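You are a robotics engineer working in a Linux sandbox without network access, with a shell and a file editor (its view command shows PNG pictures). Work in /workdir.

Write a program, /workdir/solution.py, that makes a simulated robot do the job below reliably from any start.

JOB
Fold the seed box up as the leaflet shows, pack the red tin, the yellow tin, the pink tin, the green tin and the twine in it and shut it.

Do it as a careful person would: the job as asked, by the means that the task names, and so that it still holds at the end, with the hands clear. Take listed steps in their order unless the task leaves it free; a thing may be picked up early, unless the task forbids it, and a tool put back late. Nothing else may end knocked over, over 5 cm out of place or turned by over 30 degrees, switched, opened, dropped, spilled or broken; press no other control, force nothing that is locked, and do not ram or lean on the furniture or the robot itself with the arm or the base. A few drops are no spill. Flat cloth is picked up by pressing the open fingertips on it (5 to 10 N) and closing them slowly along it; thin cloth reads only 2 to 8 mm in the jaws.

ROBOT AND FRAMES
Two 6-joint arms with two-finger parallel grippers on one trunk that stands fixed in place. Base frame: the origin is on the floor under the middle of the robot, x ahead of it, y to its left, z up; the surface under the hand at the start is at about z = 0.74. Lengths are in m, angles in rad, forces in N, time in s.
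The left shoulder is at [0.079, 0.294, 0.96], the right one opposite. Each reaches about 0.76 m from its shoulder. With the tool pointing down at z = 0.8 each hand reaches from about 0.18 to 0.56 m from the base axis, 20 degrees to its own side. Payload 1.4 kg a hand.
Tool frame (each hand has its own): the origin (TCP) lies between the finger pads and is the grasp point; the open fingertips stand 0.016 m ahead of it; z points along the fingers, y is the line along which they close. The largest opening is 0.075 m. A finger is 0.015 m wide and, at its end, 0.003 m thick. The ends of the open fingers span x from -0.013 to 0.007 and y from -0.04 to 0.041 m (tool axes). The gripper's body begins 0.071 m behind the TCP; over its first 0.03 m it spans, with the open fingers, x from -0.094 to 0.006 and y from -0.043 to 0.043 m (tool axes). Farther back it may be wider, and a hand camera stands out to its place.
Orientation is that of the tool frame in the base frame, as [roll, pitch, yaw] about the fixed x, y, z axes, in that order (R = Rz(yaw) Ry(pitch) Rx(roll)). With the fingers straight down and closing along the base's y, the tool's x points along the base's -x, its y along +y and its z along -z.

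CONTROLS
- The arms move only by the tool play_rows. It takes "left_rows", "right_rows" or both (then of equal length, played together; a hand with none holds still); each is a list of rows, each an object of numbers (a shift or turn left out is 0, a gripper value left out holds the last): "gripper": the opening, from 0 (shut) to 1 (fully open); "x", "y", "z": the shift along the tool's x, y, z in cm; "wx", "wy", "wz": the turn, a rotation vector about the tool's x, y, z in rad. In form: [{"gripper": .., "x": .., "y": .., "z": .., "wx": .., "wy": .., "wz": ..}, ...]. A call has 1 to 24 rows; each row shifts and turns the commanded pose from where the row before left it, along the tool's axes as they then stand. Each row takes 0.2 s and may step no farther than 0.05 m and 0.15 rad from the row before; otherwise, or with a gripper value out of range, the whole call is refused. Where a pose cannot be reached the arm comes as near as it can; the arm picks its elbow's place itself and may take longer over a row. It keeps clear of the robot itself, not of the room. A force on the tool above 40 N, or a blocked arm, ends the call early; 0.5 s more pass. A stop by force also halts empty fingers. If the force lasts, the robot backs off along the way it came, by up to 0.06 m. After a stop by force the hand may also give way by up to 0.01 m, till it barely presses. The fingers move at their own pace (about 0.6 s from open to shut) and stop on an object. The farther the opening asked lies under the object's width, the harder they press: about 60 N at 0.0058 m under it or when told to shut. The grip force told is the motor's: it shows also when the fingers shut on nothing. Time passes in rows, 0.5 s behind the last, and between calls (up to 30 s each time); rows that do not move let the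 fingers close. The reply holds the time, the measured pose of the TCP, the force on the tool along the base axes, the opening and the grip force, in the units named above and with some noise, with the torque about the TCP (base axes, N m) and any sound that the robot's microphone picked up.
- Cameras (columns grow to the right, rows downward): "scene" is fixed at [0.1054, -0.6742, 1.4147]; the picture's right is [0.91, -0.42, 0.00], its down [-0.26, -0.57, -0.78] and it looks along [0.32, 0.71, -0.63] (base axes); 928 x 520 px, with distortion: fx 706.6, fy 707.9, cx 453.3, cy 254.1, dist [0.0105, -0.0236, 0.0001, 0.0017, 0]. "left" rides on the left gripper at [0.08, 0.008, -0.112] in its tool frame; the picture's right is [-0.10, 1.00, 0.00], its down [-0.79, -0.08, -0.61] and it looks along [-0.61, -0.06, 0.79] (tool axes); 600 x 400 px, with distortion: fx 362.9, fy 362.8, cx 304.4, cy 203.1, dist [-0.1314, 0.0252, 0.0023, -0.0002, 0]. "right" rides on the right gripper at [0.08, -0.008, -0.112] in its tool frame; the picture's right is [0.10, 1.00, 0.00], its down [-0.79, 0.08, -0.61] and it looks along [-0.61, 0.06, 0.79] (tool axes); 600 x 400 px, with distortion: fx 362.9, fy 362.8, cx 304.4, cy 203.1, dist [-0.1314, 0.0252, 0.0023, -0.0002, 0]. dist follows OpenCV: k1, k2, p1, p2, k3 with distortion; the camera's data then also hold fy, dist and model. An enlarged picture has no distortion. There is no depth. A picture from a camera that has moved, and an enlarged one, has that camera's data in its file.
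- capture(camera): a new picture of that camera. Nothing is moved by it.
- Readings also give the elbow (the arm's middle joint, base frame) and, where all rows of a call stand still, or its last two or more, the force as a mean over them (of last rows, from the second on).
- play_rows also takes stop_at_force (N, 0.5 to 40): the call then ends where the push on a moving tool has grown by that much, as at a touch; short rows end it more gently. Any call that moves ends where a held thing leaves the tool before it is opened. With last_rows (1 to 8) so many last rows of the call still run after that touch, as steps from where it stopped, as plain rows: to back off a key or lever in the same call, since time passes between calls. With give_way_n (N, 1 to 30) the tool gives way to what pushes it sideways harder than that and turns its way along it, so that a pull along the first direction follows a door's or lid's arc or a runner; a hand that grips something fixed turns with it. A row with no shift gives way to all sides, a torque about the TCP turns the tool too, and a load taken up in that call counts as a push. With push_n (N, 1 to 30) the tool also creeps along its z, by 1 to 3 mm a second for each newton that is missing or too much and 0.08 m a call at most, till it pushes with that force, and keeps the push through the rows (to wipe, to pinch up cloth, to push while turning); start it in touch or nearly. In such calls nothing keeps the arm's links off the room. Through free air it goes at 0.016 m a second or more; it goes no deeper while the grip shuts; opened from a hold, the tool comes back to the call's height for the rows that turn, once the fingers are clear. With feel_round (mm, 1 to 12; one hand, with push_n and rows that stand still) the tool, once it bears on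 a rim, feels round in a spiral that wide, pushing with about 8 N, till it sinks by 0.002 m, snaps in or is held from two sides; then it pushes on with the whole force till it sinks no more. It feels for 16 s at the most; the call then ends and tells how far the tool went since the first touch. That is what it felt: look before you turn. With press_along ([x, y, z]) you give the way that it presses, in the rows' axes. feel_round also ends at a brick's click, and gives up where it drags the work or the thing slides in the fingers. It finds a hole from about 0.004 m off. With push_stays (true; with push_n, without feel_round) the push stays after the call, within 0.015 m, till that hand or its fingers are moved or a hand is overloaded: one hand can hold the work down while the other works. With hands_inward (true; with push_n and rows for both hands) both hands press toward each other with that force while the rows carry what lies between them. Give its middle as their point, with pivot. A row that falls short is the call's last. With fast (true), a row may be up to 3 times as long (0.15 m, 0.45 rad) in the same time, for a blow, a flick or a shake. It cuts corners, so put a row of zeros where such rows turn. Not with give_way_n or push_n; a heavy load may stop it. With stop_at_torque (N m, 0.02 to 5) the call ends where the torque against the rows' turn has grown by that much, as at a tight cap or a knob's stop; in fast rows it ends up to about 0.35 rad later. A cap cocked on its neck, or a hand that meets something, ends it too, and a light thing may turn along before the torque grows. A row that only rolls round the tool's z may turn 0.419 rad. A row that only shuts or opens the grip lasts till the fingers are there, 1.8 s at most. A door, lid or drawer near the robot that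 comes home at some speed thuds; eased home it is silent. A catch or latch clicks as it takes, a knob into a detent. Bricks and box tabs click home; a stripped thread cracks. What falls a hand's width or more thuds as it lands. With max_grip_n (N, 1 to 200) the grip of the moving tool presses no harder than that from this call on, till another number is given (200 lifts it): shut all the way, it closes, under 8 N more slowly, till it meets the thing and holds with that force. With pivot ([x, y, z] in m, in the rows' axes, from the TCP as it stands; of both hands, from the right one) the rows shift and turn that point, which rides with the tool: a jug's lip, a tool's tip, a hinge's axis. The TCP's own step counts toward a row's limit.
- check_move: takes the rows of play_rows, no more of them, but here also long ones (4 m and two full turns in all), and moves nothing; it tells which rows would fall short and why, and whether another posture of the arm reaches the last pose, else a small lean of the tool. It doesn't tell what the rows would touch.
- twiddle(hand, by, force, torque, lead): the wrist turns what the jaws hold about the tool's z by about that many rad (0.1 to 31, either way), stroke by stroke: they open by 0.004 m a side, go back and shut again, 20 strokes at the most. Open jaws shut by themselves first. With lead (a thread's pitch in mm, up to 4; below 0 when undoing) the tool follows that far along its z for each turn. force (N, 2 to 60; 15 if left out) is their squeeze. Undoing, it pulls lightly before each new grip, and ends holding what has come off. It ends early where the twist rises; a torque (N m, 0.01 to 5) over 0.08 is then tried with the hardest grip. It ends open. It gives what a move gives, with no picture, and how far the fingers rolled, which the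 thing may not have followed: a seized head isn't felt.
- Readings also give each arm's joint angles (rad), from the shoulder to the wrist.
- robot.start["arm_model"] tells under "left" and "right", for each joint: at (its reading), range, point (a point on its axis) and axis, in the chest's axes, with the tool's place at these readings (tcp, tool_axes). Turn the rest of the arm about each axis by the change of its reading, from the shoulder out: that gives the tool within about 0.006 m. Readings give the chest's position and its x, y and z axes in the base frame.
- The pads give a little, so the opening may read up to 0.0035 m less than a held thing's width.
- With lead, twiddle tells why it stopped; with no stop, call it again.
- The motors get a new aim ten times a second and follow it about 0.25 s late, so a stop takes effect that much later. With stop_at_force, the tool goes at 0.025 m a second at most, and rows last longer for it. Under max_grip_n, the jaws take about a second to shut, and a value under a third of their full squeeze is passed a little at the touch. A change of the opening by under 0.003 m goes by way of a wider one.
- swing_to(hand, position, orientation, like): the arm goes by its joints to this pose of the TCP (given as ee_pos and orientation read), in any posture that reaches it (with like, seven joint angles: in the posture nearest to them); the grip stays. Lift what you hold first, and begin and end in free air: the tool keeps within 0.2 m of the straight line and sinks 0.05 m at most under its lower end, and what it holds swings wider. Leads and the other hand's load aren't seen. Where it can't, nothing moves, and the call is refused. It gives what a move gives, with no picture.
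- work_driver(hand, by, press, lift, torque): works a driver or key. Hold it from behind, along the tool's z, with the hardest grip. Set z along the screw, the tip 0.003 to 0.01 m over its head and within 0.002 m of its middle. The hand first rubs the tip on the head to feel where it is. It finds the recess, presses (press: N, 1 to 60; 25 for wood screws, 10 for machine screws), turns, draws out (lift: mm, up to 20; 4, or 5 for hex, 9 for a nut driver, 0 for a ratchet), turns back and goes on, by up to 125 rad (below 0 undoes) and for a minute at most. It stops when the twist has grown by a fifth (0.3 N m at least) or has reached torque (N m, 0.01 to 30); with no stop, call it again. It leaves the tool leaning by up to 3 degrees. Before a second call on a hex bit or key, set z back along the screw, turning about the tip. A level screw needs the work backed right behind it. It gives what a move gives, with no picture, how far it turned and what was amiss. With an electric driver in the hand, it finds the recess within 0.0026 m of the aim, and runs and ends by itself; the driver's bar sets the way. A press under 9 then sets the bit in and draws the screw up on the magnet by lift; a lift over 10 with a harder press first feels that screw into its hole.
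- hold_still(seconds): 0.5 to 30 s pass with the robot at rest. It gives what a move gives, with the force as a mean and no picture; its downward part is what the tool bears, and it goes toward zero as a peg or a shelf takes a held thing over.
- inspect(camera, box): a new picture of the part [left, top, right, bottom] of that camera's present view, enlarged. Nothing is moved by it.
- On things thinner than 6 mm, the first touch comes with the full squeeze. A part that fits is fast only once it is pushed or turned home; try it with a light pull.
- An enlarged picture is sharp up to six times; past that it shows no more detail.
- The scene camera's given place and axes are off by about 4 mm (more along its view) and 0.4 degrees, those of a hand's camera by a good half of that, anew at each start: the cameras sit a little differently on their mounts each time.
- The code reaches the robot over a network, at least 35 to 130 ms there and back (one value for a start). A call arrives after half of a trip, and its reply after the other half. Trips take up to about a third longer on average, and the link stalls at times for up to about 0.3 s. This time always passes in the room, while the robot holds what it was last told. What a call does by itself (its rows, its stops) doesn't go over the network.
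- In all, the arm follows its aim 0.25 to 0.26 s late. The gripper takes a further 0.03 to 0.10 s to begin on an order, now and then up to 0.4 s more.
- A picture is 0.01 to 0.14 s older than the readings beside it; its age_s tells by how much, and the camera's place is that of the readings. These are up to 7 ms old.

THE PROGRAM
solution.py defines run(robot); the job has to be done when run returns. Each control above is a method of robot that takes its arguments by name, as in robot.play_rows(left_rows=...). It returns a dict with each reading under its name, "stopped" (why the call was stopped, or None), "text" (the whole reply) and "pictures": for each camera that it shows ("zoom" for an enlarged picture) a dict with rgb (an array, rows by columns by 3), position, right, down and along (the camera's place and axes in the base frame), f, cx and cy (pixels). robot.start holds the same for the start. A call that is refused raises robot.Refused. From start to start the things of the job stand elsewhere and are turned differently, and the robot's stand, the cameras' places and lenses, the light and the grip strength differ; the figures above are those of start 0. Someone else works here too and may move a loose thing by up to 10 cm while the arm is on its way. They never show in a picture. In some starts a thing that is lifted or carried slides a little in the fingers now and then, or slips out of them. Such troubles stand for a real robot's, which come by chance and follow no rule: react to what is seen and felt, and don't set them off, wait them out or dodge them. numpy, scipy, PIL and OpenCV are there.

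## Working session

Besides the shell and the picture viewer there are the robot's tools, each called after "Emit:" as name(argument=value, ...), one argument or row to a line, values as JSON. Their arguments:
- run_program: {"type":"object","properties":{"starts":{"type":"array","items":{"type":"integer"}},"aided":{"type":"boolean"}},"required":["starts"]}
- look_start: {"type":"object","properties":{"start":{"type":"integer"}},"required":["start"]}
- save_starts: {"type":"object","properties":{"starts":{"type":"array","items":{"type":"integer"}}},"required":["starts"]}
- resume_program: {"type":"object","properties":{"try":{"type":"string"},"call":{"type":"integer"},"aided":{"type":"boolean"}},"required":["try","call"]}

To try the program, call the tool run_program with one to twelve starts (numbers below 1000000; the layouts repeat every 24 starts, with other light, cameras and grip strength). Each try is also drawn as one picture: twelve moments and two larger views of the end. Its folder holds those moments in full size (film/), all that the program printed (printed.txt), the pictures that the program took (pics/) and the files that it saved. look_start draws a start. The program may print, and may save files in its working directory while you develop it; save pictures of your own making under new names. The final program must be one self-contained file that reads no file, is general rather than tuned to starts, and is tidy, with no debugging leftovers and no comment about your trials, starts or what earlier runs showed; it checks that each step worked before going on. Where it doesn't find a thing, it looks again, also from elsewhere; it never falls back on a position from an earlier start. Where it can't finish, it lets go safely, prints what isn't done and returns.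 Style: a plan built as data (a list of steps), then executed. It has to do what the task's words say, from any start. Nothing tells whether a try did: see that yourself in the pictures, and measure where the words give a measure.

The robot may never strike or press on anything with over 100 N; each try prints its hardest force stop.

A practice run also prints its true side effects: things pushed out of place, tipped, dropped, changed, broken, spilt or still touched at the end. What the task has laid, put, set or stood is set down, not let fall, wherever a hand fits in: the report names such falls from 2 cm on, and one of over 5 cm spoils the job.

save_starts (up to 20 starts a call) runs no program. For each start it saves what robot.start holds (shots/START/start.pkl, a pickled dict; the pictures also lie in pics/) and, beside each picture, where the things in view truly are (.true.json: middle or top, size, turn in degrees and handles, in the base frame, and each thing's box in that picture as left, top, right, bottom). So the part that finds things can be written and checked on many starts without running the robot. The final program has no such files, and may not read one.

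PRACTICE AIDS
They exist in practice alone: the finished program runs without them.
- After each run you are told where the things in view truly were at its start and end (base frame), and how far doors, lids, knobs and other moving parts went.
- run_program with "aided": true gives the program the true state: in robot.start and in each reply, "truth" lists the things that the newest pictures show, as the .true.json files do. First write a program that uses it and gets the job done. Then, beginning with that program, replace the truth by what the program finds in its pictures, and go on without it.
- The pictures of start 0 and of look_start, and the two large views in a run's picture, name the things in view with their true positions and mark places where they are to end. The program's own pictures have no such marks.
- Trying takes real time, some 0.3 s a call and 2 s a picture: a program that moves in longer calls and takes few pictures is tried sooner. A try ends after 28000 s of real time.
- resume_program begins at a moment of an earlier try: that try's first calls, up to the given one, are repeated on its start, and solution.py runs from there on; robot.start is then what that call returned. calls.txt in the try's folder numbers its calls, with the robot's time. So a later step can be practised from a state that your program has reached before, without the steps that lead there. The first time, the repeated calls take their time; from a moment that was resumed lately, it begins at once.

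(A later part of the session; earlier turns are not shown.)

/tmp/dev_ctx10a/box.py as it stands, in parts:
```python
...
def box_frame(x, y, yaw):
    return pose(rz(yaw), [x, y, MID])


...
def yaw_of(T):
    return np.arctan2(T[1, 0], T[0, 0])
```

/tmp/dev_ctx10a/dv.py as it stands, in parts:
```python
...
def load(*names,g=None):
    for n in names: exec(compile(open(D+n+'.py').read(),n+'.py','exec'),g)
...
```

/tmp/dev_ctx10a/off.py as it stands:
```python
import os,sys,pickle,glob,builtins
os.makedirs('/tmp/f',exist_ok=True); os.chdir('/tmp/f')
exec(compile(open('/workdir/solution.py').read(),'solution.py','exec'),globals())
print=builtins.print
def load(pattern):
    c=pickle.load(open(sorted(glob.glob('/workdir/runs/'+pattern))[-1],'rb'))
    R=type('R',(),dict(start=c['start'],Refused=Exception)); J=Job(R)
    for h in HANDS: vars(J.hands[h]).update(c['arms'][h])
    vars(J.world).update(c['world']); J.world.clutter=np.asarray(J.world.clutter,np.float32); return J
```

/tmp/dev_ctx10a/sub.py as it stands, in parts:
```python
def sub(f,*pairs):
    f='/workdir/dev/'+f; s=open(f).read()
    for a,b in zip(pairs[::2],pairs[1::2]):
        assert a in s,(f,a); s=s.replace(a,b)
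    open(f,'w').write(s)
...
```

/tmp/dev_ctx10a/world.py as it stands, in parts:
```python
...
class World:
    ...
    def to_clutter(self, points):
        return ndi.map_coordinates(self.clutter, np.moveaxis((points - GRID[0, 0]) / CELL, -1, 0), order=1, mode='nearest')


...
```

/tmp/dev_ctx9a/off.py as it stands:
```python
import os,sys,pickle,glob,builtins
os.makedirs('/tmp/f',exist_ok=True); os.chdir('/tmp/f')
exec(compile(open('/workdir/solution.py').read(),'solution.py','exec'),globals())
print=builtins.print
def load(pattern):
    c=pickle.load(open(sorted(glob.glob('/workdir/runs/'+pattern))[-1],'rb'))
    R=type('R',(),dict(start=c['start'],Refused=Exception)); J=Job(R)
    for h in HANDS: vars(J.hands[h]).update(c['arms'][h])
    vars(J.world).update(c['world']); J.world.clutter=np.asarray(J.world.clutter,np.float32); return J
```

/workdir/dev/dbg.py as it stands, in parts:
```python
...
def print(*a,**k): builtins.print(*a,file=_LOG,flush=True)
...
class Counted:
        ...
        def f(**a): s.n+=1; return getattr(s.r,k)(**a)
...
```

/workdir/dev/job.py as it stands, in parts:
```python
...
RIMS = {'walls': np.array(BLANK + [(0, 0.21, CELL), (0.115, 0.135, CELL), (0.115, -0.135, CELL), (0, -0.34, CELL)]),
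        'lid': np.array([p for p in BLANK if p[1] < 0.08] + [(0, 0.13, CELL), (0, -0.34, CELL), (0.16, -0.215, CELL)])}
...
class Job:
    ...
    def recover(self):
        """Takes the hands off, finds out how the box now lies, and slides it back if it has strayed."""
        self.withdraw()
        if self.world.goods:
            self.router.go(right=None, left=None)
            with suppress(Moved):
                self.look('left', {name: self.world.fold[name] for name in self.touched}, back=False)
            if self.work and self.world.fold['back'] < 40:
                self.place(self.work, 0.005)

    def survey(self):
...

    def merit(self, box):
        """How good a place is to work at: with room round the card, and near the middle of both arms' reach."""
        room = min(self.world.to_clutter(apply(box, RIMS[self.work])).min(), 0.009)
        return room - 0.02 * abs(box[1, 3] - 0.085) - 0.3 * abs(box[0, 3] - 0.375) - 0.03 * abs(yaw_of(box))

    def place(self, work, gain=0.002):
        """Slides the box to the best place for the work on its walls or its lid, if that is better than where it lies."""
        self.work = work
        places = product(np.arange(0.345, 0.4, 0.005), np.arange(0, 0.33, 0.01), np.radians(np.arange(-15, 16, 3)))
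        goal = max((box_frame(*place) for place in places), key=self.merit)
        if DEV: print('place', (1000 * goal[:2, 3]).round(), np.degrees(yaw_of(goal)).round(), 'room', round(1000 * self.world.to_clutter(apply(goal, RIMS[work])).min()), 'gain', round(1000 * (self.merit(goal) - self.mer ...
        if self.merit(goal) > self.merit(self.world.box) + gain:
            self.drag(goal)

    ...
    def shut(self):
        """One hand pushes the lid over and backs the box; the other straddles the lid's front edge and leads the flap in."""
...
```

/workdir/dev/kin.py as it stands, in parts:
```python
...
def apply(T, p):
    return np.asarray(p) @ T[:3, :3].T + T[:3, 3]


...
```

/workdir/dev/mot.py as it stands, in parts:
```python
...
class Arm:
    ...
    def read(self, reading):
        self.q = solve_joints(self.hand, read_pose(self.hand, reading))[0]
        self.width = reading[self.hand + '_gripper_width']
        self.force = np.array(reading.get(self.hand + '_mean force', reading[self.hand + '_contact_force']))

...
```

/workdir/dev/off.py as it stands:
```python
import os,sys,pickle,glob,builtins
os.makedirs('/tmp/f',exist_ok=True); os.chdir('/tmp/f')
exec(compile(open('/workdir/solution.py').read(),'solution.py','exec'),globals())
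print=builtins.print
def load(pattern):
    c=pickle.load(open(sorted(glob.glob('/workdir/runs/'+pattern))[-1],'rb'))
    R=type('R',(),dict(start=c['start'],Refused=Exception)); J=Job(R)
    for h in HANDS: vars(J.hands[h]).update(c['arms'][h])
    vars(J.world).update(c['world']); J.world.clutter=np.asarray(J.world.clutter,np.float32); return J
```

```bash
cd /workdir; cat dev/eyes.py; cat dev/box.py
```

```text
class Moved(Trouble):
    """A thing is not where it was."""


class Eyes:
    """Takes pictures with the hands' cameras and keeps the world up to date from them."""

    def __init__(self, robot, hands, world, router):
        self.robot, self.hands, self.world, self.router = robot, hands, world, router
        self.lenses = {h: View(robot.start['pictures'][h]) for h in HANDS}
        self.mounts = {h: inverse(read_pose(h, robot.start)) @ self.lenses[h].T for h in HANDS}
        self.chance = np.random.default_rng(1)

    def outlook(self, hand, q):
        """What a hand's camera would have in view with the arm's joints at q."""
        arm, view = self.hands[hand], copy.copy(self.lenses[hand])
        view.posture = hand, q, arm.side.copy(), self.mounts[hand]
        view.T = camera_pose(*view.posture, arm.error)
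        view.free = uncovered(view, [balls(a, q if a is arm else a.q, a.width) for a in self.hands.arm.values()])
        return view

    def picture(self, hand):
        reply = self.robot.capture(camera=hand)
        taken = View(reply['pictures'][hand])
        view = self.outlook(hand, solve_joints(hand, taken.T @ inverse(self.mounts[hand]))[0])
        view.rgb = taken.rgb
        if DEV: keep(self, view, reply)
        return view

    def viewpoint(self, hand, target, R, distance):
        """The joints with which the camera has the target in the free, upper half of its picture; None if there is no room."""
        arm, partner = self.hands[hand], self.hands[other_hand(hand)]
        q, reach = arm.joints(pose(R, target - R @ apply(self.mounts[hand], distance * unit([0, -0.25, 1]))))
        if reach > 0.1 and self.router.gap(arm, q, self.world.frames(), balls(partner, partner.q, partner.width)) > 0.025:
            return q
        return None

    def viewpoints(self, hand, target, scatter, distances, count):
        """Viewpoints drawn by chance, half of them with the hand turned much as it is now."""
        found, draw = [], self.chance.uniform
        for n in range(12 * count):
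            R = attitude(draw(-130, 130), draw(-25, 25), draw(-25, 25)) if n % 2 else from_rotvec(draw(-0.6, 0.6, 3)) @ self.hands[hand].T[:3, :3]
            q = self.viewpoint(hand, target + draw(-1, 1, 3) * scatter, R, draw(*distances)) if R[2, 2] < -0.7 else None
            if q is not None and forward(hand, q)[2, 3] > TABLE + 0.5 * distances[0]:
                found.append(q)
            if len(found) == count:
                break
        return found

    def go_to_first(self, hand, choices):
        """Takes the hand to the first of these joint places that a free way leads to, and leaves the other hand alone."""
        for q in choices[:6]:
            way = self.router.way(hand, self.hands[hand].aim, q, self.hands[other_hand(hand)].q)
            if way:
                with suppress(Short):
                    self.hands.travel(hand, way)
                    return True
        return False

    def track(self, hand, unsure, wide, most=3):
        """The fit to as many pictures, each from where it tells most, as it takes to be sure; None if nothing fits."""
        tracker, arm, fit = Tracker(self.world, unsure), self.hands[hand], None
        for count in range(most):
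            if count or wide or most > 1 and tracker.doubts([self.outlook(hand, arm.q)])[0] > 0.03:
                _, panels, corners = tracker.corners(tracker.box, tracker.angles)
                target = corners[panels == panels[-1]].mean(0) * 0.7 + corners[panels == 0].mean(0) * 0.3
                choices = self.viewpoints(hand, target, np.array([0.05, 0.05, 0]), (0.28, 0.36) if wide else (0.17, 0.3), 24)
                costs = tracker.doubts([self.outlook(hand, q) for q in choices]) * [1 + 0.1 * np.abs(q - arm.q).max() for q in choices]
                if not self.go_to_first(hand, [choices[k] for k in np.argsort(costs)]) and count:
                    break
            tracker.add(self.picture(hand))
            fit, lead = tracker.fit(wide and tracker.box is self.world.box)
            if fit.share > 0.65:
                tracker.box, tracker.angles = fit.box, fit.angles
            doubt = tracker.doubts([None])[0]
            if DEV: print(f'  view {count} {"wide" * wide} share {fit.share:.2f} score {fit.score:.0f} lead {lead:.0f} doubt {1000 * doubt:.1f}', {short(n): round(fit.angles[NAMES.index(n)]) for n in unsure})
            if fit.share > 0.75 and lead > 8 and doubt < 0.003 and count >= bool(unsure):
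                break
        return fit if fit.share > 0.68 and doubt < 0.008 else None

    def accept(self, fit):
        change = inverse(self.world.box) @ fit.box
        self.world.box, self.world.fold = fit.box, dict(zip(NAMES, fit.angles))
        if DEV: report_look(self)
        if np.linalg.norm(change[:2, 3]) > 0.015 or abs(yaw_of(change)) > 0.1:
            raise Moved('the box has shifted')

    def look(self, hand, expected=None, back=True):
        """Finds the box's place, and the angles of the panels that are expected to have changed."""
        arm, unsure = self.hands[hand], list(expected or ())
        self.world.fold.update(expected or {})
        home = arm.aim - PLAY * arm.side
        for wide in (False, True, True):
            fit = self.track(hand, unsure, wide)
            if fit:
                break
        else:
            raise Trouble('the box does not look as expected')
        self.accept(fit)
        if back and np.abs(arm.aim - home).max() > 0.02 and not self.go_to_first(hand, [home]):
            raise Trouble('no free way back to the work')

    def first_look(self, hand, x, y, yaw):
        """The flat blank's place as one picture from above shows it, or None."""
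        self.router.go(**{hand: at_tip(attitude(yaw, -12), [x, y, 0.97]), other_hand(hand): None})
        view = self.picture(hand)
        box = search_blank(view)
        placed = place_camera(view, box)
        return placed and view.T @ inverse(placed[0])

    def spread_viewpoints(self, hand, count):
        """Views of the blank in postures as unlike each other as the arm allows."""
        found, draw = [], self.chance.uniform
        for _ in range(600):
            target = apply(self.world.box, [draw(-0.06, 0.06), draw(-0.2, 0.1), 0])
            q = self.viewpoint(hand, target, attitude(draw(-130, 130), draw(-25, 20), draw(-25, 25)), draw(0.22, 0.3))
            if q is not None and forward(hand, q)[2, 3] > TABLE + 0.13 and solve_joints(hand, forward(hand, q))[1] > 0.17:
                found.append(q)
        chosen = found[:1]
        while len(chosen) < min(count, len(found)):
            chosen.append(max(found, key=lambda q: min(np.linalg.norm((q - c) * [2, 2, 2, 1.5, 1.5, 0.6]) for c in chosen)))
        return sorted(chosen, key=lambda q: q[5])

    def overview(self, hand, x, y, turn=0):
        """A picture of a place of the table from high above, or None where the hand cannot get there."""
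        bearing = np.degrees(np.arctan2(y - SHOULDER[hand][1], x - SHOULDER[hand][0])) + turn
        choices = [self.viewpoint(hand, np.array([x, y, TABLE]), attitude(bearing, pitch), distance)
                   for distance, pitch in product((0.34, 0.3, 0.26), (-10, 0, 10, 20, 30, 45))]
        if self.go_to_first(hand, [q for q in choices if q is not None and forward(hand, q)[2, 3] > TABLE + 0.14]):
            return self.picture(hand)
        return None

    def survey(self):
        """Finds the flat blank, learns from pictures of it how the arms differ from their readings, and maps the table."""
        for place in (('left', 0.28, 0.1, 0), ('right', 0.28, -0.05, 0), ('left', 0.3, 0.25, 0), ('left', 0.35, 0.1, -60), ('right', 0.35, 0, 60)):
            first = self.first_look(*place)
            if first is not None:
                break
        else:
            raise Trouble('the flat box was not found')
        box = self.world.box = box_frame(*first[:2, 3], yaw_of(first))
        views, around = [], {'left': ((0.66, 0.05), (0.66, 0.28), (0.45, 0.45)), 'right': ((0.66, 0.0), (0.64, -0.2), (0.42, -0.3))}
        for hand in HANDS[::-1]:
            self.router.go(**{other_hand(hand): None})
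            views += [self.picture(hand) for q in self.spread_viewpoints(hand, 9) if self.go_to_first(hand, [q])]
            views += filter(None, [self.overview(hand, *spot) for spot in around[hand]])
        last = self.first_look(*place)
        if last is None or np.linalg.norm((last - first)[:2, 3]) > 0.005 or abs(yaw_of(last) - yaw_of(first)) > 0.03:
            raise Moved('the flat box has shifted')
        shots = [(view.posture, *placed) for view in views for placed in [place_camera(view, box)] if placed]
        if min(sum(shot[0][0] == hand for shot in shots) for hand in HANDS) < 5:
            raise Trouble('too few pictures show the flat box')
        errors, self.world.box = calibrate(shots, box)
        for hand in HANDS:
            self.hands[hand].error = errors[hand]
        for view in views:
            view.T = camera_pose(*view.posture, errors[view.posture[0]])
        for name in GOODS:
            sightings = list(filter(None, [spot(view, name, (0.6, 0.03, SHELF), 0.36) for view in views[9:]]))
            self.world.goods[name] = max(sightings, key=lambda s: s[1])[0] if sightings else self.search(name)
        self.world.furnish(clutter_heights(bare_table(views, self.world.box), np.array(list(self.world.goods.values()))))
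        if DEV: report_survey(self, len(shots))

    def sight(self, hand, name, foot, bearing):
        """Where a thing stands, by a close look at the place where it should be, or else by a search."""
        choices = [self.viewpoint(hand, foot + 0.02 * UP, attitude(bearing, pitch), distance)
                   for pitch, distance in product((8, 18, 28), (0.21, 0.25, 0.3))]
        seen = self.go_to_first(hand, [q for q in choices if q is not None]) and spot(self.picture(hand), name, foot, 0.03)
        if DEV: report_good(self, name, seen or None)
        return seen[0] if seen else self.search(name, foot)

    def search(self, name, around=None):
        """Looks for a thing from above: where it was, then all over the table."""
        box = self.world.box[:2, 3]
        places = [(0.6, 0.15), (0.6, -0.1), box, (0.45, 0.3), (0.45, -0.2), (0.25, 0.2), (0.25, -0.1), (0.7, 0.3), (0.7, -0.2)]
        for n, (x, y) in enumerate(([] if around is None else [around[:2]] * 3) + places):
            hand = 'right' if y < 0 else 'left'
            self.router.go(**{other_hand(hand): None})
            view = self.overview(hand, x, y, (0, 35, -35)[n % 3])
            seen = view and spot(view, name, (x, y, SHELF), 0.3)
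            if seen:
                return seen[0]
        raise Trouble(f'the {name} was not found')
# The blank in its own frame (mm): u across it (far side positive), v toward the front wall, w up.
CARD = 0.003
MID = TABLE + CARD / 2


def mirrored(points):
    return [(-u, v) for u, v in points]


def both_halves(points):
    return points + mirrored(points)[::-1]


def make_panels():
    panels = {
        'floor': (None, (0, 0), (1, 0), both_halves([(96.5, -76.5), (96.5, 76.5)])),
        'front': ('floor', (0, 76.6), (1, 0), both_halves([(97, 76.6), (97, 127.8)])),
        'top': ('front', (0, 127.8), (1, 0), both_halves([(93.5, 127.8), (93.5, 134.2)])),
        'inner': ('top', (0, 134.2), (1, 0), both_halves([(93.5, 134.2), (91.5, 184)])),
        'back': ('floor', (0, -76.6), (-1, 0), both_halves([(97, -127.8), (97, -76.6)])),
        'lid': ('back', (0, -127.8), (-1, 0), both_halves([(92.5, -271), (92.5, -127.8)])),
        'flap': ('lid', (0, -271), (-1, 0), both_halves([(74, -314.5), (86, -271)])),
    }
    ear = [(100, 73.3), (146, 73.3), (146, 114), (137, 132), (100, 132)]
    wing = [(92.5, -265), (134.5, -249), (134.5, -182), (123, -159), (109, -141.5), (92.5, -133.5)]
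    for s, name in ((1, 'far'), (-1, 'near')):
        def put(points, t=1):
            return [(s * u, t * v) for u, v in points][::s * t]
        side = name + ' side'
        panels[side] = ('floor', (96.5 * s, 0), (0, -s), put([(96.5, -73.3), (148, -73.3), (148, 73.3), (96.5, 73.3)]))
        panels[name + ' front ear'] = (side, (0, 73.3), (1, 0), put(ear))
        panels[name + ' back ear'] = (side, (0, -73.3), (-1, 0), put(ear, -1))
        panels[name + ' wing'] = ('lid', (92.5 * s, 0), (0, -s), put(wing))
    return {k: (parent, np.array([*p, 0]) / 1000, np.array([*a, 0.0]), np.array(outline, float) / 1000)
            for k, (parent, p, a, outline) in panels.items()}


PANELS = make_panels()


def panel_frames(T, angles):
    """The place of each panel's flat coordinates, for a box at T with these fold angles (rad)."""
    frames = {}
    for name, (parent, point, axis, _) in PANELS.items():
        if parent is None:
            frames[name] = T
        else:
            R = rot(axis, angles.get(name, 0.0))
            frames[name] = frames[parent] @ pose(R, point - R @ point)
    return frames


def box_frame(x, y, yaw):
    return pose(rz(yaw), [x, y, MID])


def moved(box, change):
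    return box @ box_frame(*change) @ pose(np.eye(3), [0, 0, -MID])


def yaw_of(T):
    return np.arctan2(T[1, 0], T[0, 0])
```

```bash
cd /workdir; grep -h TROUBLE runs/05[4-8]_start*/log.txt | sed 's/.*>\] //; s/|.*//; s/[0-9.]\+/N/g' | cut -c1-110 | sort | uniq -c | sort -rn; cat dev/sm; cat dev/lg; grep -l swing_to runs/*/calls.txt | head
```

```text
     13 stopped in row N (right hand): the arm was blocked (hand on something outside); the commanded pose is now the 
     11 left hand out of reach, approached as far as the arm can: row N (row N: the arm would meet the robot's body; s
      9 the tabs do not click into their slots 
      9 right hand out of reach, approached as far as the arm can: row N (row N: the arm would meet the robot's body; 
      8 stopped in row N (left hand): the held thing left the tool; the commanded pose is now the measured one 
      5 stopped in row N (left hand): the force on the tool passed its limit at N N (the readings are from after the s
      4 the front wall does not rise 
      3 the hands cannot get at the box where it lies 
      3 the box has shifted 
      3 right hand out of reach, approached as far as the arm can: row N (row N: the arm would meet the other arm; sho
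      2 the front wall does not hold 
      2 the flap does not go in 
      2 right hand out of reach, approached as far as the arm can: row N (row N: joint N at its end (N is at the shoul
      1 the yellow tin has shifted 
      1 the lid does not stay shut 
      1 the box does not look as expected 
      1 stopped in row N (right hand): the force on the tool passed its limit at N N (the readings are from after the 
      1 stopped in row N (left hand): the arm was blocked; the commanded pose is now the measured one 
      1 no free way back to the work 
      1 left hand out of reach, approached as far as the arm can: row N (row N: the arm would meet the other arm; shor
      1 TROUBLE , line N, in dev_run
#!/bin/bash
# sm RUN starts...: time per step and troubles
r=$1; shift; for s in "$@"; do echo -n "## $s: "; grep -E "^(==|--|TROUBLE|GIVEN|DONE)" /workdir/runs/${r}_start$s/log.txt | sed -E 's/hand out of reach, approached as far as the arm can: row [0-9]+//; s/; the commanded pose is now the measured one//' | cut -c1-${W:-190} | awk '/^==/{n=$2; t=$0; next} /^--/{printf "%s:%d ", n, $5-p; p=$5; next} /^TROUBLE/{print "\n   (" n ") " substr($0,9); next} {printf "%s", $0}'; echo; done
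#!/bin/bash
# lg RUN starts... (F=pattern to start from, N=lines, A=1 all lines)
r=$1; shift; for s in "$@"; do echo "## $s"; sed -n "/${F:-.}/,\$p" /workdir/runs/${r}_start$s/log.txt | if [ -z "$A" ]; then grep -v "^\[.*| $\|^look $"; else cat; fi | cut -c1-200 | head -${N:-90}; done
```

```bash
cd /workdir; cat > /tmp/ds.py <<'E'
exec(open('/workdir/dev/dry.py').read().split('for s in map(int')[0])
for s in (3,5,8,10):
    J=load(f'058_start{s}/ck_19*'); J.hands.held=0
    def look(s,h,e=None,back=True): s.world.fold.update(e or {})
    Job.look=look
    print(s,{k:round(v) for k,v in J.world.fold.items() if k in('back','lid','flap')},J.world.box[:2,3],np.degrees(yaw_of(J.world.box)))
    try: J.shut(); print('ok')
    except Trouble as e: print('TROUBLE',e,[(f.name,f.line[:90]) for f in traceback.extract_tb(e.__traceback__)[1:-1]])
E
python3 /tmp/ds.py 2>&1 | tail -30
```

```text
3 {'back': 10, 'lid': 8, 'flap': 65} [0.4 0. ] -2.7685903412711723
ok
5 {'back': 7, 'lid': 18, 'flap': 64} [0.4 0.1] -2.5922921415530498
ok
8 {'back': 9, 'lid': 9, 'flap': 65} [0.4 0.1] 0.6057878325819332
ok
10 {'back': 8, 'lid': 12, 'flap': 65} [0.4 0.1] -1.4858602390630398
ok
```

```bash
cd /workdir; cat dev/sub.py; cat > /tmp/e.py <<'E'
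exec(open('/workdir/dev/sub.py').read())
sub('job',
"""            if self.work and self.world.fold['back'] < 40:
                self.place(self.work, 0.005)
""",
"""            if self.work and self.world.fold['back'] < 40:
                self.place(self.work, 0.004 if self.setbacks < 2 else 0.001)
""",
"""    def merit(self, box):
        \"\"\"How good a place is to work at: with room round the card, and near the middle of both arms' reach.\"\"\"
        room = min(self.world.to_clutter(apply(box, RIMS[self.work])).min(), 0.009)
        return room - 0.02 * abs(box[1, 3] - 0.085) - 0.3 * abs(box[0, 3] - 0.375) - 0.03 * abs(yaw_of(box))

""", "",
"""        self.work = work
        places = product(np.arange(0.345, 0.4, 0.005), np.arange(0, 0.33, 0.01), np.radians(np.arange(-15, 16, 3)))
        goal = max((box_frame(*place) for place in places), key=self.merit)
""",
"""        def merit(box):
            room = min(self.world.to_clutter(apply(box, RIMS[work])).min(), 0.009)
            return room - np.abs(np.r_[box[:2, 3], yaw_of(box)] - ideal) @ [0.3, 0.02, 0.03]
        self.work, ideal = work, [0.375, 0.085, 0] + (self.setbacks > 1) * self.eyes.chance.uniform([-0.01, -0.03, -0.1], [0.01, 0.1, 0.2])
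        places = product(np.arange(0.345, 0.4, 0.005), np.arange(0, 0.33, 0.01), np.radians(np.arange(-15, 16, 3)))
        goal = max((box_frame(*place) for place in places), key=merit)
""",
"round(1000 * (self.merit(goal) - self.merit(self.world.box)), 1))","round(1000 * (merit(goal) - merit(self.world.box)), 1))",
"if self.merit(goal) > self.merit(self.world.box) + gain:","if merit(goal) > merit(self.world.box) + gain:",
"""Slides the box to the best place for the work on its walls or its lid, if that is better than where it lies.\"\"\"""",
"""Slides the box to where there is room round its walls or its lid, near the middle of both arms' reach.

        After repeated setbacks that middle is drawn by chance, so that the arms come at the box in other postures.\"\"\"""")
E
python3 /tmp/e.py && dev/mk d1 && python3 dev/dry.py 0 2>&1 | cut -c1-150 | tail -22
```

```text
def sub(f,*pairs):
    f='/workdir/dev/'+f; s=open(f).read()
    for a,b in zip(pairs[::2],pairs[1::2]):
        assert a in s,(f,a); s=s.replace(a,b)
    open(f,'w').write(s)
def swap(f,start,end,new):
    f='/workdir/dev/'+f; s=open(f).read(); i=s.index(start); j=len(s) if end is None else s.index(end,i+1)
    open(f,'w').write(s[:i]+new+s[j:])
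Traceback (most recent call last):
  File "/tmp/e.py", line 2, in <module>
    sub('job',
    ~~~^^^^^^^
    """            if self.work and self.world.fold['back'] < 40:
    ^^^^^^^^^^^^^^^^^^^^^^^^^^^^^^^^^^^^^^^^^^^^^^^^^^^^^^^^^^^^^
    ...<26 lines>...
    
    
            After repeated setbacks that middle is drawn by chance, so that the arms come at the box in other postures.\"\"\"""")
            ^^^^^^^^^^^^^^^^^^^^^^^^^^^^^^^^^^^^^^^^^^^^^^^^^^^^^^^^^^^^^^^^^^^^^^^^^^^^^^^^^^^^^^^^^^^^^^^^^^^^^^^^^^^^^^^^^^^^^
  File "<string>", line 2, in sub
FileNotFoundError: [Errno 2] No such file or directory: '/workdir/dev/job'
```

```bash
cd /workdir; sed -i "s/^sub('job',/sub('job.py',/" /tmp/e.py; python3 /tmp/e.py && dev/mk d1 && python3 dev/dry.py 0 2>&1 | cut -c1-150 | tail -22
```

```text
near front ear: arrange 0.0198 ('left', -1, 0, 82) [60, -250]
far back ear i: arrange 0.0163 ('left', 1, 0, 90) [-60, -250]
near back ear : arrange 0.0184 ('left', 1, 0, 82) [60, -250]
front wall up: arrange 0.0106 ['left', 0, 1, 0] [0, -50]
inner wall rol: arrange 0.0122 ['left', -55, 1, 0] [-30, -35]
near wing up: arrange -0.0023 ['right', -230, 1, 30] [-40, -165]
level 0.0
slide the box : place [375. 140.] 0.0 room 11 gain 3.1
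far wing up: arrange 0.0025 ['right', -230, 1, -15] [-20, -185]
level -0.0
lid flap up: arrange 0.0107 ['right', 0, -1, 15] [0, -50]
pack the red t: carry red tin 6.9 left [-22.  28.] [ 9. 28.] [55. 20.]
way [12, 12, 12, 12, 11, 11, 10, 10]
pack the yello: carry yellow tin 6.8 left [-58.  44.] [-111.   44.] [-55. -32.]
way [12, 12, 11, 11, 10, 10, 9, 9]
pack the pink : carry pink tin 6.9 right [40. 44.] [121.  44.] [-55.  20.]
way [-24, -41, -11, -55, 8, -72, 9, -93]
pack the green: carry green tin 3.6 right [19. 28.] [63. 28.] [ 55. -32.]
way [12, -210, 11, -225, 10, -245, 9, -268]
pack the twine: carry twine 8.0 right [13. 20.] [54. 20.] [ 0. -6.]
way [-7, -332, 2, -348, 10, -368, 9, -390]
lid over and f: 
```

Emit:
run_program(
  starts=[0,1,2,3,4,5,6,7,8,9,10,11],
  aided=true,
)

```text
start 0: the program ran to its end; ended at 1622 s after 876 calls; force stops 0; side effects: none; picture: runs/062_start0/film.png
truly, at the start (base frame, m): seed box middle [0.29, 0.097, 0.741], turned 173.0 degrees; red tin middle [0.596, 0.084, 0.755], turned -31.0 degrees; seed box inside top [0.29, 0.095, 0.743], turned 173.0 degrees; yellow tin middle [0.595, 0.018, 0.755], turned -14.0 degrees; pink tin middle [0.593, -0.048, 0.755], turned 3.0 degrees; green tin middle [0.592, -0.114, 0.755], turned 20.0 degrees; twine middle [0.59, -0.18, 0.756], turned -91.0 degrees; hand towel middle [0.34, -0.266, 0.76]; seed box front wall middle [0.303, 0.198, 0.741], turned to -0.0 degrees (shut 90.0, open 0.0); seed box wall top middle [0.307, 0.227, 0.741], turned to 0.0 degrees (shut 90.0, open 0.0); seed box left lid wing middle [0.374, -0.118, 0.741], turned to 0.0 degrees (shut 90.0, open 0.0); seed box inner wall middle [0.311, 0.255, 0.741], turned to 0.0 degrees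 (shut 90.0, open 0.0); seed box left front ear middle [0.424, 0.183, 0.741], turned to -0.0 degrees (shut 90.0, open 0.0); seed box lid flap middle [0.252, -0.192, 0.741], turned to 0.0 degrees (shut 90.0, open 0.0); seed box lid middle [0.264, -0.101, 0.741], turned to -0.0 degrees (shut 90.0, open 0.0); seed box left side middle [0.411, 0.081, 0.741], turned to -0.0 degrees (shut 90.0, open 0.0)
truly, at the end (base frame, m): seed box middle [0.384, 0.147, 0.741], turned 179.0 degrees; red sock middle [0.264, -0.469, 0.767]; red sock middle [0.397, -0.465, 0.765]; dark wooden tray middle [0.328, -0.465, 0.76], turned -90.0 degrees; hand towel middle [0.34, -0.266, 0.76]; seed box wall top middle [0.386, 0.22, 0.793], turned to 87.5 degrees (shut 90.0, open 0.0); seed box right front ear middle [0.318, 0.221, 0.767], turned to 89.6 degrees (shut 90.0, open 0.0); green t-shirt middle [0.56, 0.44, 0.779]; seed box front wall middle [0.386, 0.224, 0.767], turned to 89.4 degrees (shut 90.0, open 0.0); seed box inner wall middle [0.385, 0.216, 0.768], turned to 91.7 degrees (shut 90.0, open 0.0); seed box lid flap middle [0.385, 0.212, 0.768], turned to 86.1 degrees (shut 90.0, open 0.0); seed box left front ear middle [0.453, 0.219, 0.767], turned to 89.6 degrees (shut 90.0, open 0.0); folded grey t-shirt middle [0.623, -0.435, 0.771], turned -89.0 degrees; seed box right side middle [0.287, 0.149, 0.767], turned to 89.5 degrees (shut 90.0, open 0.0); seed box right lid wing middle [0.296, 0.144, 0.772], turned to 102.2 degrees (shut 90.0, open 0.0); seed box lid middle [0.384, 0.14, 0.791], turned to 93.6 degrees (shut 90.0, open 0.0)
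truly, parts that move: seed box front wall turns from 90 (shut) to 0 (open) degrees: -0 at the start, -0.1 to 93 on the way, 89.4 at the end; seed box wall top turns from 90 (shut) to 0 (open) degrees: 0 at the start, -1 to 88.4 on the way, 87.5 at the end; seed box left lid wing turns from 90 (shut) to 0 (open) degrees: 0 at the start, 0 to 172 on the way, 102 at the end; seed box inner wall turns from 90 (shut) to 0 (open) degrees: 0 at the start, -0.7 to 123.5 on the way, 91.7 at the end; seed box left front ear turns from 90 (shut) to 0 (open) degrees: -0 at the start, -2.6 to 152.1 on the way, 89.6 at the end; seed box lid flap turns from 90 (shut) to 0 (open) degrees: 0 at the start, 0 to 112.8 on the way, 86.1 at the end; seed box lid turns from 90 (shut) to 0 (open) degrees: -0 at the start, -0.1 to 93.6 on the way, 93.6 at the end; seed box left side turns from 90 (shut) to 0 (open) degrees: -0 at the start, -0 to 135.7 on the way, 89.5 at the end

start 1: the program ran to its end; ended at 1353 s after 713 calls; force stops 0; side effects: none; picture: runs/062_start1/film.png
truly, at the start (base frame, m): seed box middle [0.329, 0.241, 0.741], turned 154.0 degrees; red tin middle [0.625, 0.259, 0.755], turned -33.0 degrees; seed box inside top [0.328, 0.239, 0.743], turned 154.0 degrees; yellow tin middle [0.622, 0.194, 0.755], turned -16.0 degrees; pink tin middle [0.619, 0.128, 0.755], turned 1.0 degrees; green tin middle [0.615, 0.062, 0.755], turned 18.0 degrees; twine middle [0.612, -0.004, 0.756], turned -93.0 degrees; red sock middle [0.264, -0.369, 0.767]; dark wooden tray middle [0.328, -0.365, 0.76], turned -90.0 degrees; red sock middle [0.397, -0.365, 0.765]; seed box back wall middle [0.283, 0.149, 0.741], turned to -0.0 degrees (shut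 90.0, open 0.0); seed box right side middle [0.219, 0.295, 0.741], turned to 0.0 degrees (shut 90.0, open 0.0); seed box front wall middle [0.374, 0.332, 0.741], turned to -0.0 degrees (shut 90.0, open 0.0); seed box left side middle [0.438, 0.186, 0.741], turned to 0.0 degrees (shut 90.0, open 0.0); seed box wall top middle [0.387, 0.358, 0.741], turned to -0.0 degrees (shut 90.0, open 0.0); seed box right front ear middle [0.265, 0.387, 0.741], turned to -0.0 degrees (shut 90.0, open 0.0)
truly, at the end (base frame, m): seed box middle [0.366, 0.25, 0.741], turned 178.0 degrees; red sock middle [0.264, -0.369, 0.767]; dark wooden tray middle [0.328, -0.365, 0.76], turned -90.0 degrees; red sock middle [0.397, -0.365, 0.765]; seed box wall top middle [0.368, 0.324, 0.793], turned to 87.8 degrees (shut 90.0, open 0.0); seed box right front ear middle [0.301, 0.326, 0.767], turned to 89.6 degrees (shut 90.0, open 0.0); seed box front wall middle [0.369, 0.327, 0.767], turned to 89.5 degrees (shut 90.0, open 0.0); seed box inner wall middle [0.368, 0.32, 0.768], turned to 91.9 degrees (shut 90.0, open 0.0); seed box lid flap middle [0.368, 0.316, 0.769], turned to 85.8 degrees (shut 90.0, open 0.0); seed box right lid wing middle [0.273, 0.25, 0.772], turned to 87.9 degrees (shut 90.0, open 0.0); seed box right side middle [0.269, 0.254, 0.767], turned to 89.4 degrees (shut 90.0, open 0.0); seed box lid middle [0.365, 0.243, 0.791], turned to 93.4 degrees (shut 90.0, open 0.0); green t-shirt middle [0.558, 0.546, 0.779]; hand towel middle [0.34, -0.166, 0.76]; seed box left lid wing middle [0.453, 0.243, 0.772], turned to 101.9 degrees (shut 90.0, open 0.0); seed box left side middle [0.462, 0.247, 0.767], turned to 90.8 degrees (shut 90.0, open 0.0)
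truly, parts that move: seed box back wall turns from 90 (shut) to 0 (open) degrees: -0 at the start, -1 to 90.5 on the way, 87.6 at the end; seed box right side turns from 90 (shut) to 0 (open) degrees: 0 at the start, 0 to 134.7 on the way, 89.4 at the end; seed box front wall turns from 90 (shut) to 0 (open) degrees: -0 at the start, -1.9 to 92.8 on the way, 89.5 at the end; seed box left side turns from 90 (shut) to 0 (open) degrees: 0 at the start, 0 to 135.2 on the way, 90.8 at the end; seed box wall top turns from 90 (shut) to 0 (open) degrees: -0 at the start, -0.4 to 89.6 on the way, 87.8 at the end; seed box right front ear turns from 90 (shut) to 0 (open) degrees: -0 at the start, -1 to 152.1 on the way, 89.6 at the end; seed box lid turns from 90 (shut) to 0 (open) degrees: -0 at the start, -0.1 to 93.4 on the way, 93.4 at the end; seed box left lid wing turns from 90 (shut) to 0 (open) degrees: 0 at the start, 0 to 172 on the way, 101.9 at the end

start 2: the program ran to its end; ended at 2078 s after 1110 calls; force stops 1, the hardest at 40 N; side effects: wash basket was pushed out of place; swap box lid is still touched; swap box flap is still touched; picture: runs/062_start2/film.png
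truly, at the start (base frame, m): seed box middle [0.314, 0.003, 0.741], turned 151.0 degrees; red tin middle [0.561, -0.179, 0.755], turned 127.0 degrees; seed box inside top [0.313, 0.002, 0.743], turned 151.0 degrees; yellow tin middle [0.587, -0.118, 0.755], turned 144.0 degrees; pink tin middle [0.613, -0.057, 0.755], turned 161.0 degrees; green tin middle [0.638, 0.004, 0.755], turned 178.0 degrees; twine middle [0.664, 0.065, 0.756], turned 67.0 degrees; seed box left lid wing middle [0.312, -0.228, 0.741], turned to 0.0 degrees (shut 90.0, open 0.0); seed box front wall middle [0.364, 0.093, 0.741], turned to -0.0 degrees (shut 90.0, open 0.0); seed box wall top middle [0.378, 0.118, 0.741], turned to -0.0 degrees (shut 90.0, open 0.0); seed box left back ear middle [0.371, -0.145, 0.741], turned to 0.0 degrees (shut 90.0, open 0.0); seed box right front ear middle [0.257, 0.152, 0.741], turned to -0.0 degrees (shut 90.0, open 0.0); seed box inner wall middle [0.392, 0.143, 0.741], turned to -0.0 degrees (shut 90.0, open 0.0); seed box right side middle [0.207, 0.063, 0.741], turned to 0.0 degrees (shut 90.0, open 0.0); seed box lid middle [0.216, -0.171, 0.741], turned to -0.0 degrees (shut 90.0, open 0.0); seed box back wall middle [0.264, -0.086, 0.741], turned to -0.0 degrees (shut 90.0, open 0.0)
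truly, at the end (base frame, m): seed box middle [0.419, 0.3, 0.741], turned 170.0 degrees; red tin middle [0.35, 0.263, 0.753], turned 146.0 degrees; seed box inside top [0.419, 0.299, 0.743], turned 170.0 degrees; yellow tin middle [0.474, 0.299, 0.753], turned 165.0 degrees; pink tin middle [0.363, 0.308, 0.753], turned -143.0 degrees; seed box lid middle [0.408, 0.236, 0.86], turned to 29.7 degrees (shut 90.0, open 0.0); seed box lid flap middle [0.415, 0.278, 0.924], turned to 83.2 degrees (shut 90.0, open 0.0); seed box back wall middle [0.405, 0.22, 0.767], turned to 78.0 degrees (shut 90.0, open 0.0); seed box right lid wing middle [0.325, 0.27, 0.857], turned to 102.5 degrees (shut 90.0, open 0.0); seed box left lid wing middle [0.508, 0.237, 0.857], turned to 72.4 degrees (shut 90.0, open 0.0); seed box right back ear middle [0.339, 0.24, 0.767], turned to 89.4 degrees (shut 90.0, open 0.0); seed box wall top middle [0.432, 0.373, 0.793], turned to 84.3 degrees (shut 90.0, open 0.0); seed box right side middle [0.324, 0.317, 0.767], turned to 88.9 degrees (shut 90.0, open 0.0); seed box inner wall middle [0.431, 0.369, 0.768], turned to 94.8 degrees (shut 90.0, open 0.0); seed box left side middle [0.515, 0.283, 0.767], turned to 88.8 degrees (shut 90.0, open 0.0); seed box front wall middle [0.433, 0.376, 0.767], turned to 89.5 degrees (shut 90.0, open 0.0)
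truly, parts that move: seed box left lid wing turns from 90 (shut) to 0 (open) degrees: 0 at the start, 0 to 135.3 on the way, 72.4 at the end; seed box front wall turns from 90 (shut) to 0 (open) degrees: -0 at the start, -2.1 to 92.8 on the way, 89.5 at the end; seed box wall top turns from 90 (shut) to 0 (open) degrees: -0 at the start, -0.4 to 89.6 on the way, 84.3 at the end; seed box left back ear turns from 90 (shut) to 0 (open) degrees: 0 at the start, -3 to 151.7 on the way, 89.1 at the end; seed box right front ear turns from 90 (shut) to 0 (open) degrees: -0 at the start, -2.7 to 152 on the way, 90.9 at the end; seed box inner wall turns from 90 (shut) to 0 (open) degrees: -0 at the start, -0.2 to 123.1 on the way, 94.8 at the end; seed box right side turns from 90 (shut) to 0 (open) degrees: 0 at the start, 0 to 135.8 on the way, 88.9 at the end; seed box lid turns from 90 (shut) to 0 (open) degrees: -0 at the start, -0.2 to 51.8 on the way, 29.7 at the end

start 3: the program ran to its end; ended at 1403 s after 748 calls; force stops 0; side effects: none; picture: runs/062_start3/film.png
truly, at the start (base frame, m): seed box middle [0.305, -0.009, 0.742], turned 180.0 degrees; red tin middle [0.553, -0.126, 0.755], turned 143.0 degrees; seed box inside top [0.305, -0.011, 0.743], turned 180.0 degrees; yellow tin middle [0.561, -0.061, 0.755], turned 160.0 degrees; pink tin middle [0.569, 0.005, 0.755], turned 177.0 degrees; green tin middle [0.577, 0.07, 0.755], turned -166.0 degrees; twine middle [0.585, 0.136, 0.756], turned 83.0 degrees; seed box back wall middle [0.305, -0.112, 0.742], turned to 0.0 degrees (shut 90.0, open 0.0); seed box wall top middle [0.305, 0.122, 0.742], turned to 0.0 degrees (shut 90.0, open 0.0); seed box front wall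 middle [0.305, 0.093, 0.742], turned to -0.0 degrees (shut 90.0, open 0.0); seed box inner wall middle [0.305, 0.15, 0.742], turned to 0.0 degrees (shut 90.0, open 0.0); seed box lid middle [0.305, -0.209, 0.742], turned to 0.5 degrees (shut 90.0, open 0.0); seed box left front ear middle [0.427, 0.093, 0.742], turned to -0.0 degrees (shut 90.0, open 0.0); seed box left back ear middle [0.427, -0.111, 0.742], turned to 0.1 degrees (shut 90.0, open 0.0); seed box right back ear middle [0.183, -0.111, 0.741], turned to 0.0 degrees (shut 90.0, open 0.0); seed box left lid wing middle [0.416, -0.212, 0.742], turned to -0.0 degrees (shut 90.0, open 0.0)
truly, at the end (base frame, m): seed box middle [0.374, 0.048, 0.741], turned -179.0 degrees; hand towel middle [0.353, -0.356, 0.759]; red sock middle [0.264, -0.569, 0.767]; red sock middle [0.397, -0.565, 0.765]; dark wooden tray middle [0.328, -0.565, 0.76], turned -90.0 degrees; green t-shirt middle [0.569, 0.336, 0.777]; folded grey t-shirt middle [0.623, -0.535, 0.771], turned -89.0 degrees; seed box wall top middle [0.373, 0.122, 0.793], turned to 87.6 degrees (shut 90.0, open 0.0); folded blue t-shirt middle [0.633, -0.531, 0.75], turned -91.0 degrees; seed box right front ear middle [0.305, 0.121, 0.767], turned to 89.6 degrees (shut 90.0, open 0.0); seed box front wall middle [0.373, 0.125, 0.767], turned to 89.4 degrees (shut 90.0, open 0.0); seed box inner wall middle [0.373, 0.118, 0.768], turned to 91.6 degrees (shut 90.0, open 0.0); seed box lid flap middle [0.373, 0.113, 0.768], turned to 86.2 degrees (shut 90.0, open 0.0)
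truly, parts that move: seed box back wall turns from 90 (shut) to 0 (open) degrees: 0 at the start, -0.9 to 90.6 on the way, 87.7 at the end; seed box wall top turns from 90 (shut) to 0 (open) degrees: 0 at the start, -0.5 to 88.4 on the way, 87.6 at the end; seed box front wall turns from 90 (shut) to 0 (open) degrees: -0 at the start, -4.3 to 93.3 on the way, 89.4 at the end; seed box inner wall turns from 90 (shut) to 0 (open) degrees: 0 at the start, -0.3 to 122.7 on the way, 91.6 at the end; seed box lid turns from 90 (shut) to 0 (open) degrees: 0.5 at the start, -0.7 to 93.5 on the way, 93.5 at the end; seed box left front ear turns from 90 (shut) to 0 (open) degrees: -0 at the start, -0 to 152.1 on the way, 89.6 at the end; seed box left back ear turns from 90 (shut) to 0 (open) degrees: 0.1 at the start, 0 to 151.2 on the way, 89.6 at the end; seed box right back ear turns from 90 (shut) to 0 (open) degrees: 0 at the start, -2.2 to 152.2 on the way, 89.6 at the end

start 4: the program ran to its end; ended at 1448 s after 734 calls; force stops 0; side effects: none; picture: runs/062_start4/film.png
truly, at the start (base frame, m): seed box middle [0.357, 0.262, 0.741], turned -179.0 degrees; red tin middle [0.573, 0.266, 0.755], turned -26.0 degrees; seed box inside top [0.358, 0.26, 0.743], turned -179.0 degrees; yellow tin middle [0.578, 0.2, 0.755], turned -9.0 degrees; pink tin middle [0.583, 0.134, 0.755], turned 8.0 degrees; green tin middle [0.588, 0.068, 0.755], turned 25.0 degrees; twine middle [0.593, 0.003, 0.756], turned -86.0 degrees; red sock middle [0.264, -0.369, 0.767]; dark wooden tray middle [0.328, -0.365, 0.76], turned -90.0 degrees; red sock middle [0.397, -0.365, 0.765]; seed box front wall middle [0.355, 0.364, 0.741], turned to -0.0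 degrees (shut 90.0, open 0.0); hand towel middle [0.34, -0.166, 0.76]; seed box right side middle [0.235, 0.259, 0.741], turned to 0.0 degrees (shut 90.0, open 0.0); seed box wall top middle [0.354, 0.393, 0.741], turned to -0.0 degrees (shut 90.0, open 0.0); seed box back wall middle [0.36, 0.16, 0.741], turned to -0.0 degrees (shut 90.0, open 0.0); seed box right front ear middle [0.233, 0.361, 0.741], turned to -0.0 degrees (shut 90.0, open 0.0)
truly, at the end (base frame, m): seed box middle [0.352, 0.356, 0.741], turned -177.0 degrees; red tin middle [0.291, 0.375, 0.753], turned -29.0 degrees; yellow tin middle [0.401, 0.379, 0.753], turned -3.0 degrees; pink tin middle [0.411, 0.325, 0.753], turned -18.0 degrees; green tin middle [0.3, 0.317, 0.753], turned -60.0 degrees; twine middle [0.352, 0.35, 0.754], turned -53.0 degrees; seed box wall top middle [0.348, 0.43, 0.793], turned to 88.4 degrees (shut 90.0, open 0.0); seed box front wall middle [0.347, 0.433, 0.767], turned to 89.4 degrees (shut 90.0, open 0.0); seed box inner wall middle [0.348, 0.426, 0.768], turned to 90.8 degrees (shut 90.0, open 0.0); seed box right front ear middle [0.28, 0.426, 0.767], turned to 89.6 degrees (shut 90.0, open 0.0); seed box right side middle [0.255, 0.351, 0.767], turned to 89.1 degrees (shut 90.0, open 0.0); seed box left side middle [0.449, 0.362, 0.767], turned to 89.1 degrees (shut 90.0, open 0.0); seed box right back ear middle [0.288, 0.278, 0.767], turned to 88.5 degrees (shut 90.0, open 0.0); seed box left back ear middle [0.425, 0.287, 0.767], turned to 88.6 degrees (shut 90.0, open 0.0); seed box back wall middle [0.358, 0.262, 0.76], turned to 46.1 degrees (shut 90.0, open 0.0); green t-shirt middle [0.56, 0.54, 0.779]
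truly, parts that move: seed box front wall turns from 90 (shut) to 0 (open) degrees: -0 at the start, -0.1 to 91.9 on the way, 89.4 at the end; seed box right side turns from 90 (shut) to 0 (open) degrees: 0 at the start, 0 to 135.1 on the way, 89.1 at the end; seed box wall top turns from 90 (shut) to 0 (open) degrees: -0 at the start, -0.7 to 89.8 on the way, 88.4 at the end; seed box back wall turns from 90 (shut) to 0 (open) degrees: -0 at the start, -0.9 to 90.6 on the way, 46.1 at the end; seed box right front ear turns from 90 (shut) to 0 (open) degrees: -0 at the start, -1.6 to 151.4 on the way, 89.6 at the end; seed box right lid wing turns from 90 (shut) to 0 (open) degrees: 0 at the start, 0 to 172 on the way, 102.3 at the end; seed box right back ear turns from 90 (shut) to 0 (open) degrees: 0 at the start, -1.6 to 151 on the way, 88.5 at the end; seed box lid turns from 90 (shut) to 0 (open) degrees: 0 at the start, -0.1 to 46.8 on the way, 22 at the end

start 5: the program ran to its end; ended at 1205 s after 640 calls; force stops 1, the hardest at 40 N; side effects: none; picture: runs/062_start5/film.png
truly, at the start (base frame, m): seed box middle [0.358, 0.067, 0.741], turned 172.0 degrees; red tin middle [0.574, -0.141, 0.755], turned 143.0 degrees; seed box inside top [0.357, 0.065, 0.743], turned 172.0 degrees; yellow tin middle [0.582, -0.076, 0.755], turned 160.0 degrees; pink tin middle [0.59, -0.01, 0.755], turned 177.0 degrees; green tin middle [0.598, 0.055, 0.755], turned -166.0 degrees; twine middle [0.606, 0.121, 0.756], turned 83.0 degrees; seed box front wall middle [0.371, 0.168, 0.741], turned to -0.0 degrees (shut 90.0, open 0.0); seed box wall top middle [0.375, 0.197, 0.741], turned to -0.0 degrees (shut 90.0, open 0.0);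 seed box inner wall middle [0.379, 0.225, 0.741], turned to -0.0 degrees (shut 90.0, open 0.0); seed box right front ear middle [0.25, 0.185, 0.741], turned to -0.0 degrees (shut 90.0, open 0.0); red sock middle [0.314, -0.519, 0.767]; seed box left front ear middle [0.492, 0.153, 0.741], turned to -0.0 degrees (shut 90.0, open 0.0); seed box right side middle [0.237, 0.083, 0.741], turned to 0.0 degrees (shut 90.0, open 0.0); dark wooden tray middle [0.378, -0.515, 0.76], turned -90.0 degrees; seed box left side middle [0.479, 0.051, 0.741], turned to 0.0 degrees (shut 90.0, open 0.0)
truly, at the end (base frame, m): seed box middle [0.376, 0.1, 0.741], turned -179.0 degrees; red sock middle [0.314, -0.519, 0.767]; dark wooden tray middle [0.378, -0.515, 0.76], turned -90.0 degrees; hand towel middle [0.39, -0.316, 0.76]; red sock middle [0.447, -0.515, 0.765]; seed box wall top middle [0.375, 0.174, 0.793], turned to 86.9 degrees (shut 90.0, open 0.0); seed box right front ear middle [0.308, 0.173, 0.767], turned to 89.6 degrees (shut 90.0, open 0.0); seed box front wall middle [0.375, 0.177, 0.767], turned to 89.4 degrees (shut 90.0, open 0.0); seed box inner wall middle [0.375, 0.17, 0.768], turned to 92.3 degrees (shut 90.0, open 0.0); seed box lid flap middle [0.375, 0.165, 0.768], turned to 86.2 degrees (shut 90.0, open 0.0); green t-shirt middle [0.61, 0.39, 0.779]; seed box left front ear middle [0.443, 0.174, 0.767], turned to 89.6 degrees (shut 90.0, open 0.0); folded grey t-shirt middle [0.673, -0.484, 0.771], turned -89.0 degrees
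truly, parts that move: seed box front wall turns from 90 (shut) to 0 (open) degrees: -0 at the start, -0.1 to 91.9 on the way, 89.4 at the end; seed box wall top turns from 90 (shut) to 0 (open) degrees: -0 at the start, -0.8 to 88.3 on the way, 86.9 at the end; seed box inner wall turns from 90 (shut) to 0 (open) degrees: -0 at the start, -0.5 to 124 on the way, 92.3 at the end; seed box right front ear turns from 90 (shut) to 0 (open) degrees: -0 at the start, -0.1 to 151.7 on the way, 89.6 at the end; seed box left front ear turns from 90 (shut) to 0 (open) degrees: -0 at the start, -0.2 to 151.8 on the way, 89.6 at the end; seed box right side turns from 90 (shut) to 0 (open) degrees: 0 at the start, 0 to 133.8 on the way, 89.5 at the end; seed box left side turns from 90 (shut) to 0 (open) degrees: 0 at the start, 0 to 133.6 on the way, 89.5 at the end; seed box right back ear turns from 90 (shut) to 0 (open) degrees: 0 at the start, 0 to 151.5 on the way, 89.6 at the end

start 6: the program ran to its end; ended at 1187 s after 616 calls; force stops 0; side effects: none; picture: runs/062_start6/film.png
truly, at the start (base frame, m): seed box middle [0.344, 0.137, 0.741], turned 157.0 degrees; red tin middle [0.546, -0.117, 0.755], turned 145.0 degrees; seed box inside top [0.343, 0.136, 0.743], turned 157.0 degrees; yellow tin middle [0.552, -0.052, 0.755], turned 162.0 degrees; pink tin middle [0.557, 0.014, 0.755], turned 179.0 degrees; green tin middle [0.563, 0.08, 0.755], turned -164.0 degrees; twine middle [0.569, 0.146, 0.756], turned 85.0 degrees; seed box left lid wing middle [0.366, -0.093, 0.741], turned to 0.0 degrees (shut 90.0, open 0.0); seed box lid middle [0.265, -0.046, 0.741], turned to 0.0 degrees (shut 90.0, open 0.0); seed box lid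 flap middle [0.228, -0.131, 0.741], turned to 0.0 degrees (shut 90.0, open 0.0); hand towel middle [0.34, -0.267, 0.76]; seed box left back ear middle [0.416, -0.005, 0.741], turned to 0.0 degrees (shut 90.0, open 0.0); seed box back wall middle [0.303, 0.043, 0.741], turned to -0.0 degrees (shut 90.0, open 0.0); seed box right side middle [0.232, 0.186, 0.741], turned to 0.0 degrees (shut 90.0, open 0.0); seed box right lid wing middle [0.161, -0.004, 0.741], turned to 0.0 degrees (shut 90.0, open 0.0); seed box front wall middle [0.385, 0.231, 0.741], turned to -0.0 degrees (shut 90.0, open 0.0)
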